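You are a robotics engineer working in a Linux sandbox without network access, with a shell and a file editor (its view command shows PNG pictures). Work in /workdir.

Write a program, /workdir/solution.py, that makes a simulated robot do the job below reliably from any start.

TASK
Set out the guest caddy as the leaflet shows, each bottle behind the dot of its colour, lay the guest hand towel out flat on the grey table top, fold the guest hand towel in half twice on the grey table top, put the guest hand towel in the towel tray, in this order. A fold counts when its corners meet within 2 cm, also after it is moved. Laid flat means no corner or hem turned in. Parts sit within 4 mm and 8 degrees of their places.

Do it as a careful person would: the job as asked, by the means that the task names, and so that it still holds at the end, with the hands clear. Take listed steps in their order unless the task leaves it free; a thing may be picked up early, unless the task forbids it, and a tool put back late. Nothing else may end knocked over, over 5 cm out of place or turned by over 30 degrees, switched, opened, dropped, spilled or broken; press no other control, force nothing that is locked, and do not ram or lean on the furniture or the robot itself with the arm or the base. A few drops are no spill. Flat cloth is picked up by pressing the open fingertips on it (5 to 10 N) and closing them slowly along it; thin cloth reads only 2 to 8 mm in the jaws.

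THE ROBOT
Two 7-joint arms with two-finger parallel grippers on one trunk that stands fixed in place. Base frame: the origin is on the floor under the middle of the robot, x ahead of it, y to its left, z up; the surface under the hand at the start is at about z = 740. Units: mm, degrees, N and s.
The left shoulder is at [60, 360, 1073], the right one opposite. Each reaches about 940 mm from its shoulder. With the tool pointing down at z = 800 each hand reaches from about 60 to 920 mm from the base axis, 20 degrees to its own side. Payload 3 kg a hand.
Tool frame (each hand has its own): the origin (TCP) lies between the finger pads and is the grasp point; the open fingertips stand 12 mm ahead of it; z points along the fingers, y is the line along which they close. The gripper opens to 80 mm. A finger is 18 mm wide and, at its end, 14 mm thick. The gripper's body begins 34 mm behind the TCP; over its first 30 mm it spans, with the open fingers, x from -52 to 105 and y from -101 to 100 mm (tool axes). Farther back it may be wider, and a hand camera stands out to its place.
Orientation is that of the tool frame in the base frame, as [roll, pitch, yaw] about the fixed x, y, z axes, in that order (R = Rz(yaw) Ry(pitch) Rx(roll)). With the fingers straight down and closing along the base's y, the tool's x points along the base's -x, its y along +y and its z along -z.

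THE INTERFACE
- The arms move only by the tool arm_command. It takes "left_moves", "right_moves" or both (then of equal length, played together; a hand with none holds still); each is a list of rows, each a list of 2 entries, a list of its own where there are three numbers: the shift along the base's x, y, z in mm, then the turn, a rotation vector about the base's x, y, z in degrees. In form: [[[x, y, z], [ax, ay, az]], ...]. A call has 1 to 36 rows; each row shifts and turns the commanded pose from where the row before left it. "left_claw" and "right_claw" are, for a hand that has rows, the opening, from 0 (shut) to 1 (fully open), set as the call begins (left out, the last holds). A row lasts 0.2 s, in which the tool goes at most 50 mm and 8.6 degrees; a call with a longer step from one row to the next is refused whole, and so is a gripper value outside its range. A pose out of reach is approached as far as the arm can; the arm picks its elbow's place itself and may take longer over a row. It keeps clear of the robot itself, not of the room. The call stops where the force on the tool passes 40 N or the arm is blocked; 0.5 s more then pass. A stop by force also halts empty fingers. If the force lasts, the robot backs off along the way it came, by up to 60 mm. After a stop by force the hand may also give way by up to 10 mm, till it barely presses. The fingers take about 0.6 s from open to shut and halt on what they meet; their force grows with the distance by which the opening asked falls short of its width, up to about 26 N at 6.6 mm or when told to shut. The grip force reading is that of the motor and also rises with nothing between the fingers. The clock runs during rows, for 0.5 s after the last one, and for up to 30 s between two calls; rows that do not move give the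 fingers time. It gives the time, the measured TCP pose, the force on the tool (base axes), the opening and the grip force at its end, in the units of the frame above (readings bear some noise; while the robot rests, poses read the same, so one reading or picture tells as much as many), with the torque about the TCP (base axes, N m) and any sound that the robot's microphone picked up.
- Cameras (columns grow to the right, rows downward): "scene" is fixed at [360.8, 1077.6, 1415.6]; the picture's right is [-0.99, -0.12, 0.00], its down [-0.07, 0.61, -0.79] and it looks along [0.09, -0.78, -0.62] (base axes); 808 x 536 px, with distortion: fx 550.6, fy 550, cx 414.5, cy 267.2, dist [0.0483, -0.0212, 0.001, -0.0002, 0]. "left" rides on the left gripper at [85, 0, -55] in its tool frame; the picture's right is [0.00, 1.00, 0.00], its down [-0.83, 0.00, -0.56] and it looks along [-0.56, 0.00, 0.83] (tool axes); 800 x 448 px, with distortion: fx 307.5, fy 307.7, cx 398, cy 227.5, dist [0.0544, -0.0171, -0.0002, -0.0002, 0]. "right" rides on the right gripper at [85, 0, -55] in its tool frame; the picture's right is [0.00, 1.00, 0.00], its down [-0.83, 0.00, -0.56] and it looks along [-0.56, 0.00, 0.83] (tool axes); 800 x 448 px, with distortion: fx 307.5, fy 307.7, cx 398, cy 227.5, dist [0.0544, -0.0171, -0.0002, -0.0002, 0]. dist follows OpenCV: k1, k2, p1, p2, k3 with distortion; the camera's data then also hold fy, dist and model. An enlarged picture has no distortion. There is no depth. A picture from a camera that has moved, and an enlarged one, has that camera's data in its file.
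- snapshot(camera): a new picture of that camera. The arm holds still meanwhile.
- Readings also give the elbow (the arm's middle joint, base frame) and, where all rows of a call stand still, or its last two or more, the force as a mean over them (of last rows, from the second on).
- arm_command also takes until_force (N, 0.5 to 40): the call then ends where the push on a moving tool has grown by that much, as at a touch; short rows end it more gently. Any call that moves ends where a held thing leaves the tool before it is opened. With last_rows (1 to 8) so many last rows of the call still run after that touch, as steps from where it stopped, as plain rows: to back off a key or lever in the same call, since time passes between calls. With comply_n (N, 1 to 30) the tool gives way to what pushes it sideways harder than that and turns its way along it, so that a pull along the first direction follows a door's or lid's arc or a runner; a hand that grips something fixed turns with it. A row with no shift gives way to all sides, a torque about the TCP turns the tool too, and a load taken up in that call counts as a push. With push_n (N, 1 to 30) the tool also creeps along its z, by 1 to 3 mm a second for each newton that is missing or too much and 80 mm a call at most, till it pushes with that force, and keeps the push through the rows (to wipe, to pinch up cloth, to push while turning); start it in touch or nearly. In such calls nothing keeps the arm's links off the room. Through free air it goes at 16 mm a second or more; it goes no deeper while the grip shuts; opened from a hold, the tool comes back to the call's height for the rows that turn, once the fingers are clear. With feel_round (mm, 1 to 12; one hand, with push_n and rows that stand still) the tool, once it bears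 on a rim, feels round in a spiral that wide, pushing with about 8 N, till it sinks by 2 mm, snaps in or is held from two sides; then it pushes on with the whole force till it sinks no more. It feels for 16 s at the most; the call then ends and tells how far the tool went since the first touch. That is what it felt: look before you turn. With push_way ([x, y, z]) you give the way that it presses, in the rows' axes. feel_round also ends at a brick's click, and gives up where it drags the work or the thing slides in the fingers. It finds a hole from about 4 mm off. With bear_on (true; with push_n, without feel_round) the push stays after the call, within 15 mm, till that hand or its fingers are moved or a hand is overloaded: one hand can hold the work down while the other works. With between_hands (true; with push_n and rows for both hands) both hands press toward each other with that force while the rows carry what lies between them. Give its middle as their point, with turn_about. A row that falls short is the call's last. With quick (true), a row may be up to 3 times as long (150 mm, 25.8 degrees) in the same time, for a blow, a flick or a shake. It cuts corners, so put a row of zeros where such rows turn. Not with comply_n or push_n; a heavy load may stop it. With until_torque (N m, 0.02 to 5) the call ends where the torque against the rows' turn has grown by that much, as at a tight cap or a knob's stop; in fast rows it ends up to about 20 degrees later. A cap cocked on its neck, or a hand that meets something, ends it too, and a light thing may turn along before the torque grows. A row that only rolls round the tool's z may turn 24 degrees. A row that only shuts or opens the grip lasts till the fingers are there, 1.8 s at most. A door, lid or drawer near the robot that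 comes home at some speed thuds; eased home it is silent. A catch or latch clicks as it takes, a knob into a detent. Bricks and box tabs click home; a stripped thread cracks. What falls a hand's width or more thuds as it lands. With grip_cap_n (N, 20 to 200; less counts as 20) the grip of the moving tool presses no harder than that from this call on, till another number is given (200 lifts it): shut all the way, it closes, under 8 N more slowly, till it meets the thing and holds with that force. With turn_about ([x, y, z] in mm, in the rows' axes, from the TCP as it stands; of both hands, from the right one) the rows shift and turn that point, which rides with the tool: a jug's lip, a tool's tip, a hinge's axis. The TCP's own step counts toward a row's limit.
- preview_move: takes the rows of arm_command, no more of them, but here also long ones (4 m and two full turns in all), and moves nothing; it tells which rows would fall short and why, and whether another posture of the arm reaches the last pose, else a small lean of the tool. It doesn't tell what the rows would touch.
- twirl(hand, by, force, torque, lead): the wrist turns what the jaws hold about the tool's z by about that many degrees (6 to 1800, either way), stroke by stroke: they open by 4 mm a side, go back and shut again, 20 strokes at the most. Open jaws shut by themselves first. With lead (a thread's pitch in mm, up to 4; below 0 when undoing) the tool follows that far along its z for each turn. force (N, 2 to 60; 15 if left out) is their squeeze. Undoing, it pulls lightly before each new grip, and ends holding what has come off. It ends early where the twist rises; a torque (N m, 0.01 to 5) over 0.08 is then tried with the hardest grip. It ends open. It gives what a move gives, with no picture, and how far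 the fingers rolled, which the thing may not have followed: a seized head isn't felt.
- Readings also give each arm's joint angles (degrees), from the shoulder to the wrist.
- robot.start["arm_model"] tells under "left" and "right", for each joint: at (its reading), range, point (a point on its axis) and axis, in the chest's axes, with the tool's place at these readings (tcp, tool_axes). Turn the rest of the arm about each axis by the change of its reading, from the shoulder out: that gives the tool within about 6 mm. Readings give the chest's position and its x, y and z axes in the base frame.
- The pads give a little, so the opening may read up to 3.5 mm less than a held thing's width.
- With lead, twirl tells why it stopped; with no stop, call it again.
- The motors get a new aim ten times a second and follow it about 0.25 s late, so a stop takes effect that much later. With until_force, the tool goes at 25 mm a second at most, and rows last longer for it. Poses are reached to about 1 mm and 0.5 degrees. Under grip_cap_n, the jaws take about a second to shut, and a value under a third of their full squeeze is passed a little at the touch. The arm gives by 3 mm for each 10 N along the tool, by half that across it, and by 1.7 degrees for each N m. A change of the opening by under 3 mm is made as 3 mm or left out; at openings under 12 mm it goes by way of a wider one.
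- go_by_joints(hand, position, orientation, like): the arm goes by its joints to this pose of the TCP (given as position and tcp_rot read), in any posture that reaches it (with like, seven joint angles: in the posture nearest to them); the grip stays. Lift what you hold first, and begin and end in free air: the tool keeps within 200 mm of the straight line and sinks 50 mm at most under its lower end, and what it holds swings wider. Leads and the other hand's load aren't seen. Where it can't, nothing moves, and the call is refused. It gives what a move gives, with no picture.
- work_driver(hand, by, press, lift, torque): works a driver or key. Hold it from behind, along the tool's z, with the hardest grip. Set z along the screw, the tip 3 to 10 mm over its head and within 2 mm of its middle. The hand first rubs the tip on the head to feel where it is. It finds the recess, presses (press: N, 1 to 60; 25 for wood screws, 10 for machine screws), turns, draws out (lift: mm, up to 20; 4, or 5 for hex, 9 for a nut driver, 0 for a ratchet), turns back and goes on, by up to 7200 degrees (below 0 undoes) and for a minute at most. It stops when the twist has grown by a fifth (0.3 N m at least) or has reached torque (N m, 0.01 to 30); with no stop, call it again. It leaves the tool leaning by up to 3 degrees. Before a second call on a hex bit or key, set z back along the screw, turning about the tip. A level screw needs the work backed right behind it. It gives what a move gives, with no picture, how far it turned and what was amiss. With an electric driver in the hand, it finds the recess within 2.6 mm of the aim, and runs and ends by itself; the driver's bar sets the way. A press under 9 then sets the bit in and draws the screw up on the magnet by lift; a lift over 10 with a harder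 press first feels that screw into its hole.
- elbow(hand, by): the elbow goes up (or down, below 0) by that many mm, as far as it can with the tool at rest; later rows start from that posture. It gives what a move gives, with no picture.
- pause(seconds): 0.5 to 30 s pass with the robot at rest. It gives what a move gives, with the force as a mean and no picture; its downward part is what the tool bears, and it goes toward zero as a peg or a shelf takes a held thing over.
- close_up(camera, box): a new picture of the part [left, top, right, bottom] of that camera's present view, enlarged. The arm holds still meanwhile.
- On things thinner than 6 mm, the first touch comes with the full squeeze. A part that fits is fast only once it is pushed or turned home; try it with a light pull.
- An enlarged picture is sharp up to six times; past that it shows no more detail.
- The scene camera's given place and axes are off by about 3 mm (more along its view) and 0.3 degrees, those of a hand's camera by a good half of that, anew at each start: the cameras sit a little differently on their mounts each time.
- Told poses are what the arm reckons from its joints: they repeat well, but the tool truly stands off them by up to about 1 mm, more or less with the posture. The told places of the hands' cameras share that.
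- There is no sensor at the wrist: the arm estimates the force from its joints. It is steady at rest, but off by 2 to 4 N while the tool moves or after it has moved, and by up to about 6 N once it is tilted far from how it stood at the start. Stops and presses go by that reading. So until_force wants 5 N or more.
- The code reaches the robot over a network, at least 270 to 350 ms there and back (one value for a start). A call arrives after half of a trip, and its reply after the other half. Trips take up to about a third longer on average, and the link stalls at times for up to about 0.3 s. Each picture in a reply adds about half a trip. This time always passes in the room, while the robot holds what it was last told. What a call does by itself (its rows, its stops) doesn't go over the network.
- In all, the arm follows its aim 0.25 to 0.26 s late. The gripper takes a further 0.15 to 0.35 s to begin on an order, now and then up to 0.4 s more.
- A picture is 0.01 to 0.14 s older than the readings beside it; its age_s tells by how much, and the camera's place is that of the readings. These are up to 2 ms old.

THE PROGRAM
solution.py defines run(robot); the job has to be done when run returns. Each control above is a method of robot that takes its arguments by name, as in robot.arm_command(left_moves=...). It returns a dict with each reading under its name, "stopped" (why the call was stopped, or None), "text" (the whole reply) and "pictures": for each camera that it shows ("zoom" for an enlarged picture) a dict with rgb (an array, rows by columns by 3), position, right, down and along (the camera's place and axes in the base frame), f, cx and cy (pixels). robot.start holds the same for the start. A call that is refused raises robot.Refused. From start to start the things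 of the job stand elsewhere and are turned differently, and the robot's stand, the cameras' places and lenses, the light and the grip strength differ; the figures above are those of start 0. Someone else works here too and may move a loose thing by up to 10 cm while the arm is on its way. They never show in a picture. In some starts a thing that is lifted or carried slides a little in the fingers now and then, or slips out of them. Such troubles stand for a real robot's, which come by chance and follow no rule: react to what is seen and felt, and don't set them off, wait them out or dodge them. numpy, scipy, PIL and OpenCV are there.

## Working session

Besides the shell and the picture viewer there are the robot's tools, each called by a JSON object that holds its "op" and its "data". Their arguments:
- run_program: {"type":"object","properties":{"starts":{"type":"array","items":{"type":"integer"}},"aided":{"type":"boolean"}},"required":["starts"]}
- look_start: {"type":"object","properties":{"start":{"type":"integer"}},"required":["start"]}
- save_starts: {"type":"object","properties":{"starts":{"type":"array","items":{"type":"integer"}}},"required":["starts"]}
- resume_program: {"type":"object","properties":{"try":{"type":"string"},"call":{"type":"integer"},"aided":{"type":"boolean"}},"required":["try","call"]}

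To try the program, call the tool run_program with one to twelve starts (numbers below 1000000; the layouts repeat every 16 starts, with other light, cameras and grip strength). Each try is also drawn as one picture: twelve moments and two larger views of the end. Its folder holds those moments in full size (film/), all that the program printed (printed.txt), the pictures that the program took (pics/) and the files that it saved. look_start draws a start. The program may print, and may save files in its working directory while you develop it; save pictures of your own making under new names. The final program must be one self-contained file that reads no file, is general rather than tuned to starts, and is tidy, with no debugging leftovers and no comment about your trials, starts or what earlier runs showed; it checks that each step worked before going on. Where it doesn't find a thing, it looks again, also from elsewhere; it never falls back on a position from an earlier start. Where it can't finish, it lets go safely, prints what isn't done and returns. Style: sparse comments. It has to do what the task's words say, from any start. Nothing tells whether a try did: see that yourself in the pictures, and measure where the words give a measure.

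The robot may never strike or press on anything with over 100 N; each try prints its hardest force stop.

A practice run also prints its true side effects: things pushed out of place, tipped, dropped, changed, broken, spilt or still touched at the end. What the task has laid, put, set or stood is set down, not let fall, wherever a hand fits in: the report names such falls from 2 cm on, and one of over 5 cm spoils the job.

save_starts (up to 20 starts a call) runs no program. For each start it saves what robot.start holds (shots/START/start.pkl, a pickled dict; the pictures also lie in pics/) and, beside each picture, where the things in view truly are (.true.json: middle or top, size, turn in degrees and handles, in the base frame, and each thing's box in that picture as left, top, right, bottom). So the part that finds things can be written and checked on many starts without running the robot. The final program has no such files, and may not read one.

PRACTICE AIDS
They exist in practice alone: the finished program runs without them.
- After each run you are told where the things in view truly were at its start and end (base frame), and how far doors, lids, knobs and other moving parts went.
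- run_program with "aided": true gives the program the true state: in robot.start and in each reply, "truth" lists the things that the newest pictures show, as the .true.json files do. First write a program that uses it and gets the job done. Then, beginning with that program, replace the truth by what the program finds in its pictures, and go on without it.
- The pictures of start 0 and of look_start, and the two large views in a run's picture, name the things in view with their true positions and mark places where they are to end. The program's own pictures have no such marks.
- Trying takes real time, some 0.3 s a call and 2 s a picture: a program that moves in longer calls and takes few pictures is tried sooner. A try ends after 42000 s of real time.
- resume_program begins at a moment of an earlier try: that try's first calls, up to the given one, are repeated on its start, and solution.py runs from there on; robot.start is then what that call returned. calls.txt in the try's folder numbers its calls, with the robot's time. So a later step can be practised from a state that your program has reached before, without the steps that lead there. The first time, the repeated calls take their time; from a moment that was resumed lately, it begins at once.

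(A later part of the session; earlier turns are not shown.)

View /workdir/dev/a.png

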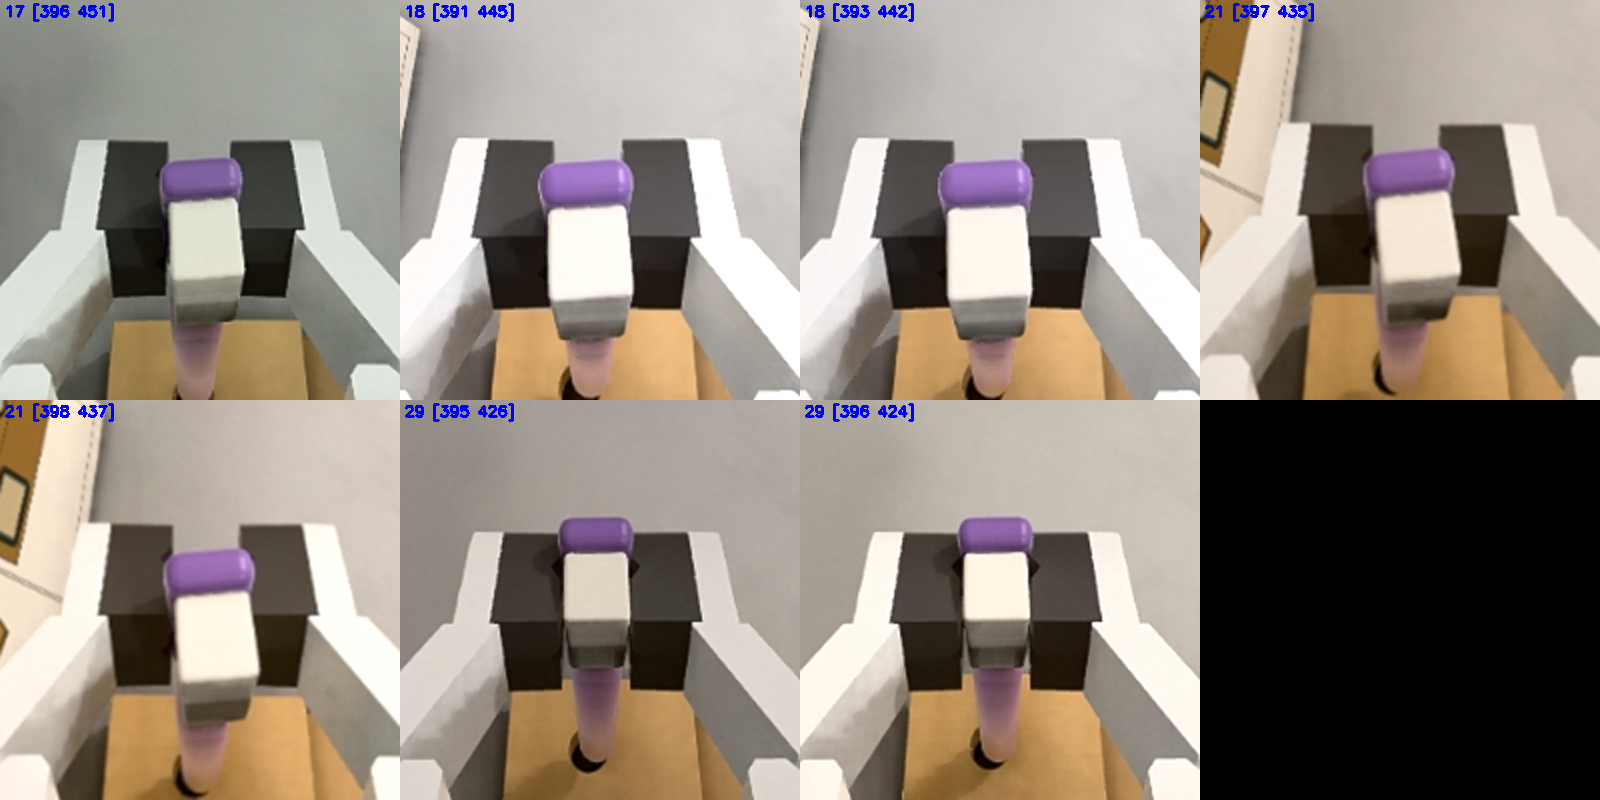

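```bash
cd /workdir; grep -n "STOP" runs/017_start*/log.txt | grep -v "changed by as much" | cut -c1-220; grep -B6 -A3 "STOP.*40" runs/017_start29/log.txt | sed 's/  */ /g' | cut -c1-200 | head -30; for s in 16 18 21 23 24 28 29 30 31; do echo -n "$s: "; grep " lower ->" runs/017_start$s/log.txt | awk '{printf "%s ", $5}'; echo; done; grep -h "SHORT\|PREVIEW" runs/017_start*/log.txt | cut -c1-200 | head
```

```text
runs/017_start19/log.txt:21:  STOP 37 72.9 stopped in row 4 (right hand): the held thing left the tool; the commanded pose is now the measured one
runs/017_start19/log.txt:148:  STOP 293 623.1 stopped in row 3 (right hand): the held thing left the tool; the commanded pose is now the measured one
runs/017_start24/log.txt:30:  STOP 71 128.5 stopped in row 1 (right hand): the held thing left the tool; the commanded pose is now the measured one
runs/017_start26/log.txt:14:  STOP 15 35.0 stopped in row 7 (right hand): the held thing left the tool; the commanded pose is now the measured one
runs/017_start26/log.txt:30:  STOP 56 105.7 stopped in row 8 (right hand): the held thing left the tool; the commanded pose is now the measured one
runs/017_start29/log.txt:92:  STOP 237 410.8 stopped in row 5 (right hand): the force on the tool passed its limit at 40 N (the readings are from after the stop); the commanded pose is now the measured one
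runs/017_start30/log.txt:63:  STOP 125 255.3 stopped in row 4 (right hand): the held thing left the tool; the commanded pose is now the measured one
213 372.0 is_home soap dish . -> True [0.72] T[455.0, -195.0] z748.0 tilt0 yaw-90.0 seat[ 453.9 -194.1] caddy[ 490.6 -260. ] T[492.0, -260.0] z740.0 tilt0 yaw-90.0 
216 374.8 plan soap -> [Plan(72 right [ 300. -398. 765. 1. -30. -0.] [ 447. -194. 780. 180. 30. 0.]) True] 
218 refit soap True 0.87 err[-1.7 0.6 0. ]
224 388.3 pick soap -> True [0.87] gap 65.6 T[296.0, -398.0] z740.0 tilt0 yaw-89.0 
227 397.1 gauge soap -> F[-5.1 -0.5 24.3][-179.9 30.2 -179.9] [0.77] from F[-7.2 0. 24.6][180. 30. 180.] gap 65.6 T[454.0, -195.0] z881.0 tilt0 yaw90.0 
232 403.4 gauge soap -> F[-4.7 -0.4 24.5][179.7 28.9 179.9] [0.7] from F[-5.1 -0.5 24.3][-179.9 30.2 -179.9] gap 65.6 T[457.0, -194.0] z777.0 tilt0 yaw90.0 
 STOP 237 410.8 stopped in row 5 (right hand): the force on the tool passed its limit at 40 N (the readings are from after the stop); the commanded pose is now the measured one
237 410.8 lower -> 0.43 
241 415.3 is_home soap . -> True [0.86] T[456.0, -194.0] z753.0 tilt0 yaw90.0 seat[ 459.6 -193.5] caddy[ 496. -259.5] T[492.0, -260.0] z740.0 tilt0 yaw-90.0 
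241 415.3 set_out -> [] [0.83, 0.5, 0.4, 0.82, 0.0] cpu40
16: -0.20 0.30 0.72 7.26 2.61 -0.70 
18: 0.23 0.55 0.43 0.64 21.20 21.10 21.00 20.90 21.00 20.90 20.80 20.80 -2.50 0.90 -1.76 
21: -0.68 0.53 0.53 0.58 22.20 22.20 22.00 -2.10 5.73 7.14 6.84 6.54 5.84 6.04 4.14 9.54 0.50 7.41 6.33 6.13 5.73 2.53 -1.79 
23: 0.51 1.10 -0.00 1.36 1.98 -0.72 
24: -0.14 0.48 25.00 -0.00 0.51 6.32 6.64 2.64 -1.02 
28: -0.12 0.28 0.36 0.73 5.80 6.10 8.00 1.70 8.70 -0.85 
29: -0.35 -0.48 0.26 0.93 -0.20 23.74 23.74 23.64 23.74 -2.16 1.60 0.43 
30: 0.35 -0.38 -0.28 0.95 -2.29 5.01 
31: -0.01 0.83 0.85 1.02 7.79 5.59 8.99 4.89 4.29 4.69 4.09 9.49 -0.30 6.16 7.02 7.72 1.92 -0.73 
  PREVIEW 113 left hand would fall short: row 10, 11 (row 10: the arm would meet the robot's body; short by 61.0 mm and 0.0 degrees; another posture of the arm reaches the last pose)
  PREVIEW 114 left hand would fall short: row 10, 11 (row 10: the arm would meet the robot's body; short by 58.0 mm and 0.0 degrees; another posture of the arm reaches the last pose)
  PREVIEW 115 left hand would fall short: row 10, 11 (row 10: the arm would meet the robot's body; short by 63.0 mm and 0.0 degrees; another posture of the arm reaches the last pose)
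  PREVIEW 116 left hand would fall short: row 10, 11 (row 10: the arm would meet the robot's body; short by 61.0 mm and 0.0 degrees; another posture of the arm reaches the last pose)
  PREVIEW 117 left hand would fall short: row 10, 11 (row 10: the arm would meet the robot's body; short by 58.0 mm and 0.0 degrees; another posture of the arm reaches the last pose)
  PREVIEW 118 left hand would fall short: row 10, 11 (row 10: the arm would meet the robot's body; short by 63.0 mm and 0.0 degrees; another posture of the arm reaches the last pose)
  PREVIEW 119 left hand would fall short: row 10, 11 (row 10: the arm would meet the robot's body; short by 64.0 mm and 0.0 degrees; another posture of the arm reaches the last pose)
```

```bash
cd /workdir; for s in 21 31; do echo == $s; awk '/plan soap dish/{p=1} p' runs/017_start$s/log.txt | grep -v "STOP.*changed by as much\| detect \|FINAL\|spot_caddy" | sed 's/  */ /g' | cut -c1-190 | head -42; done;  for a in "24 71" "30 125" "19 293"; do set -- $a; echo == $1; grep -A7 "STOP $2 " runs/017_start$1/log.txt | sed 's/  */ /g' | cut -c1-170; done
```

```text
== 21
187 358.0 plan soap dish -> [Plan(44 right [ 431. -393. 760. 42. 0. 0.] [ 653. -453. 768. 0. 0. 0.]) True] 
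189 refit soap dish True 0.74 err[ 0.3 -1. 0. ]
195 373.1 pick soap dish -> True [0.74] gap 3.7 T[461.0, -425.0] z740.0 tilt0 yaw-48.0 
198 378.4 gauge soap dish -> F[ -0.3 -40.4 19.7][-179.8 0.9 -180. ] [0.47, 0.44, 0.42, 0.41] from F[ 0. -40.1 20. ][180. 0. 180.] gap 3.7 T[653.0, -492.0] z873.0 tilt0 yaw-90.0 
203 387.2 gauge soap dish -> F[ -0.1 -40.1 19.5][-179.6 1.4 -180. ] [0.61] from F[ -0.3 -40.4 19.7][-179.8 0.9 -180. ] gap 3.7 T[654.0, -494.0] z767.0 tilt1 yaw-90.0 
208 394.5 lower -> 5.73 
210 395.5 gauge soap dish -> F[ -0.1 -40. 18.3][-179.7 -0. -180. ] [0.63] from F[ -0.1 -40.1 19.5][-179.6 1.4 -180. ] gap 3.7 T[654.0, -494.0] z759.0 tilt3 yaw-90.0 
215 402.8 lower -> 7.14 
221 410.3 lower -> 6.84 
224 414.3 lower -> 6.54 
230 421.9 lower -> 5.84 
234 427.1 lower -> 6.04 
238 432.5 lower -> 4.14 
244 440.1 lower -> 9.54 
247 447.6 lower -> 0.50 
247 447.6 set_down right [ 434.1 -396.2 760.2 42.1 0. 0.4] -> None 
253 456.8 plan soap dish -> [Plan(44 right [ 434. -396. 760. 42. 0. 0.] [ 653. -453. 768. 0. 0. 0.]) True] 
255 refit soap dish True 0.73 err[ 0.8 -1.2 0. ]
264 476.4 pick soap dish -> False [0.73] gap 79.9 T[461.0, -425.0] z740.0 tilt0 yaw-48.0 
266 refit soap dish False 0.08 None T[519.0, -445.0] z740.0 tilt0 yaw-50.0
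267 480.1 plan soap dish -> [Plan(43 right [ 489. -414. 761. 40. 8. 6.] [ 650. -454. 769. -0. 10. -0.]) True] 
269 refit soap dish True 0.69 err[ 0.4 -0.9 0. ]
275 495.1 pick soap dish -> True [0.69] gap 3.7 T[519.0, -445.0] z740.0 tilt0 yaw-50.0 
278 499.3 gauge soap dish -> F[ 1.3 -40.9 20.4][-179.5 -8.8 179.9] [0.6] from F[ 1.7 -40.1 21.4][180. -10. 180.] gap 3.7 T[653.0, -493.0] z873.0 tilt0 yaw-90.0 
281 503.1 gauge soap dish -> F[ 1.6 -40.5 19.9][-179.5 -9.1 179.9] [0.67] from F[ 1.3 -40.9 20.4][-179.5 -8.8 179.9] gap 3.7 T[655.0, -492.0] z767.0 tilt1 yaw-90.0 
286 510.2 lower -> 7.41 
288 511.2 gauge soap dish -> F[ 1.2 -39.8 20. ][-179.3 -7.8 179.9] [0.63] from F[ 1.6 -40.5 19.9][-179.5 -9.1 179.9] gap 3.7 T[655.0, -493.0] z760.0 tilt0 yaw-90.0 
293 518.4 lower -> 6.33 
299 525.8 lower -> 6.13 
305 533.4 lower -> 5.73 
311 541.3 lower -> 2.53 
315 546.2 is_home soap dish . -> True [0.78] T[656.0, -494.0] z748.0 tilt0 yaw-90.0 seat[ 653.7 -494.9] caddy[ 689.8 -561.1] T[692.0, -560.0] z740.0 tilt0 yaw-90.0 
318 549.7 plan soap -> [Plan(49 right [ 626. -354. 763. -70. 3. -9.] [ 650. -494. 778. -0. 10. -0.]) True] 
320 refit soap True 0.78 err[-0.8 2.1 0. ]
326 564.7 pick soap -> True [0.78] gap 65.5 T[629.0, -357.0] z740.0 tilt0 yaw-159.0 
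329 569.6 gauge soap -> F[ 0.8 -0. 24.4][-179.7 -9.9 180. ] [0.75] from F[ 2. -0. 23.4][-180. -10. -180.] gap 65.5 T[655.0, -493.0] z880.0 tilt0 yaw-91.0 
333 575.0 gauge soap -> F[ 1.2 -0.1 24.4][-179.8 -9.5 180. ] [0.81] from F[ 0.8 -0. 24.4][-179.7 -9.9 180. ] gap 65.5 T[655.0, -492.0] z778.0 tilt0 yaw-90.0 
338 582.8 lower -> -1.79 
342 587.6 is_home soap . -> True [0.85] T[655.0, -494.0] z753.0 tilt0 yaw-91.0 seat[ 653.8 -495.5] caddy[ 690. -561.6] T[692.0, -560.0] z740.0 tilt0 yaw-90.0 
342 587.6 set_out -> [] [0.18, 0.17, 0.1, 0.7, 0.27] cpu64
== 31
136 287.6 plan soap dish -> [Plan(42 right [419. -62. 761. -6. 10. -1.] [ 602. -206. 769. 0. 10. 0.]) True] 
138 refit soap dish True 0.67 err[ 1.1 -1.4 0. ]
144 308.8 pick soap dish -> True [0.67] gap 3.4 T[418.0, -100.0] z740.0 tilt0 yaw-96.0 
147 313.2 gauge soap dish -> F[ 2. -40.9 19.9][-179.8 -9. 180. ] [0.54, 0.59] from F[ 1.7 -40.1 21.4][-180. -10. -180.] gap 3.4 T[604.0, -246.0] z872.0 tilt0 yaw-89.0 
149 316.1 gauge soap dish -> F[ 2.2 -40.8 20.1][-179.7 -9.1 179.9] [0.68] from F[ 2. -40.9 19.9][-179.8 -9. 180. ] gap 3.4 T[606.0, -245.0] z765.0 tilt2 yaw-89.0 
154 323.8 lower -> 7.79 
156 325.0 gauge soap dish -> F[ 1.7 -40.4 20.9][-179. -7.7 179.8] [0.63] from F[ 2.2 -40.8 20.1][-179.7 -9.1 179.9] gap 3.4 T[605.0, -245.0] z758.0 tilt1 yaw-90.0 
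158 328.8 lower -> 5.59 
162 334.4 lower -> 8.99 
168 342.4 lower -> 4.89 
174 350.8 lower -> 4.29 
178 356.3 lower -> 4.69 
184 364.6 lower -> 4.09 
190 372.5 lower -> 9.49 
193 380.0 lower -> -0.30 
193 380.0 set_down right [421.1 -61.6 761.8 -5.9 10.1 -1.2] -> None 
200 390.4 plan soap dish -> [Plan(42 right [419. -61. 761. -6. 10. -1.] [ 602. -206. 769. 0. 10. 0.]) True] 
202 refit soap dish True 0.69 err[ 0.7 -0.8 0. ]
208 406.6 pick soap dish -> True [0.69] gap 3.4 T[418.0, -100.0] z740.0 tilt0 yaw-96.0 
211 411.0 gauge soap dish -> F[ 1. -41.8 20.9][ 179.8 -8.8 -180. ] [0.6] from F[ 1.7 -40.1 21.4][180. -10. 180.] gap 3.4 T[604.0, -246.0] z873.0 tilt0 yaw-90.0 
216 418.0 gauge soap dish -> F[ 2.5 -40.9 19.1][-180. -8.9 -180. ] [0.66] from F[ 1. -41.8 20.9][ 179.8 -8.8 -180. ] gap 3.4 T[605.0, -243.0] z766.0 tilt1 yaw-90.0 
221 425.7 lower -> 6.16 
223 426.8 gauge soap dish -> F[ 2.5 -40.6 18.9][ 179.9 -9.3 -180. ] [0.69] from F[ 2.5 -40.9 19.1][-180. -8.9 -180. ] gap 3.4 T[605.0, -243.0] z759.0 tilt2 yaw-90.0 
226 432.1 lower -> 7.02 
232 440.1 lower -> 7.72 
235 444.6 lower -> 1.92 
239 449.7 is_home soap dish . -> True [0.62] T[605.0, -245.0] z748.0 tilt0 yaw-90.0 seat[ 604.9 -245.2] caddy[ 641.4 -311.1] T[642.0, -310.0] z740.0 tilt0 yaw-90.0 
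242 452.9 plan soap -> [Plan(44 right [ 488. -345. 763. 14. 10. 2.] [ 601. -247. 778. 0. 10. 0.]) True] 
244 refit soap True 0.8 err[-0.1 -1.1 0. ]
247 463.3 pick soap -> True [0.8] gap 65.7 T[491.0, -342.0] z740.0 tilt0 yaw104.0 
250 467.1 gauge soap -> F[ 2.6 -0.1 23.7][ 179.9 -10. -180. ] [0.7] from F[ 2. 0. 23.4][-180. -10. -180.] gap 65.7 T[605.0, -246.0] z880.0 tilt1 yaw90.0 
255 473.7 gauge soap -> F[ 2.1 -0.4 23.6][ 179.9 -9.3 -180. ] [0.83] from F[ 2.6 -0.1 23.7][ 179.9 -10. -180. ] gap 65.7 T[606.0, -245.0] z778.0 tilt1 yaw90.0 
258 479.4 lower -> -0.73 
262 484.7 is_home soap . -> True [0.87] T[605.0, -244.0] z753.0 tilt0 yaw91.0 seat[ 605. -245.6] caddy[ 641.5 -311.5] T[642.0, -310.0] z740.0 tilt0 yaw-90.0 
262 484.7 set_out -> [toothbrush] [0.78, 0.78, 0.41, 0.81, 0.0] cpu78
== 24
 STOP 71 128.5 stopped in row 1 (right hand): the held thing left the tool; the commanded pose is now the measured one
 STOP 73 132.6 stopped in row 5 (right hand): the force on the tool changed by as much as was asked; the commanded pose now lies on the row's line, as far along as the to
73 132.6 lower -> 25.00 
73 132.6 set_down right [ 514.1 -236.4 804.2 90.2 0.1 0.1] -> None 
78 141.8 detect pink bottle . -> None [0.71, 0.71, 0.71] err[-0.4 -1.1 0. ] 
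79 141.8 plan pink bottle -> [Plan(2 right [ 513. -236. 804. 90. 0. 0.] [ 677. -302. 812. 90. 0. 0.]) True] 
81 refit pink bottle True 0.72 err[-0.7 -0.8 0. ]
87 158.6 pick pink bottle -> True [0.72] gap 28.5 T[513.0, -235.0] z740.0 tilt0 yaw-15.0 
== 30
 STOP 125 255.3 stopped in row 4 (right hand): the held thing left the tool; the commanded pose is now the measured one
130 265.3 detect soap dish . -> None [0.62, 0.54, 0.62] err[-2.3 -0.3 0. ] 
131 265.3 plan soap dish -> [Plan(48 right [285. -69. 760. 113. 0. 0.] [ 503. -106. 768. -0. 0. 0.]) True] 
133 refit soap dish True 0.59 err[ 1. -2.3 0. ]
136 278.9 pick soap dish -> True [0.59] gap 3.4 T[324.0, -53.0] z740.0 tilt0 yaw-157.0 
139 284.7 gauge soap dish -> F[ -5.6 -39.9 39.9][-178.9 7. -179.9] [0.42, 0.45, 0.49, 0.53] from F[ -0. -40.1 20. ][180. 0. 180.] gap 3.4 T[506.0, -146.0] z867.0 tilt4 ya
144 292.1 gauge soap dish -> F[ -2.4 -38. 66.7][-179.1 3.7 -180. ] [0.45, 0.46, 0.44, 0.48] from F[ -5.6 -39.9 39.9][-178.9 7. -179.9] gap 3.4 T[504.0, -145.0] z780.0 til
144 spot_caddy True [0.45, 0.17, 0.13, 0.09] [-1.3 -0.9]
== 19
 STOP 293 623.1 stopped in row 3 (right hand): the held thing left the tool; the commanded pose is now the measured one
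299 spot_caddy True [0.58] [-3. -0.4]
299 632.4 detect yellow bottle . -> None [0.26, 0.33, 0.29, 0.29, 0.33] None T[542.0, -295.0] z741.0 tilt89 yaw-90.0 
299 632.4 detect soap . -> None [0.87, 0.87, 0.87] err[-2. -0. 0.] 
301 636.4 detect yellow bottle . -> None [0.21, 0.3, 0.26, 0.22, 0.23] None T[542.0, -295.0] z741.0 tilt89 yaw-90.0 
304 642.8 detect yellow bottle . -> None [0.24, 0.36, 0.21, 0.42, 0.35] None T[542.0, -295.0] z741.0 tilt89 yaw-90.0 
306 646.1 detect yellow bottle . -> None [0.24, 0.17, 0.29, 0.25, 0.34] None T[542.0, -295.0] z741.0 tilt89 yaw-90.0 
309 655.0 detect yellow bottle . -> None [0.29, 0.27, 0.29, 0.29, 0.28] None T[542.0, -295.0] z741.0 tilt89 yaw-90.0 
```

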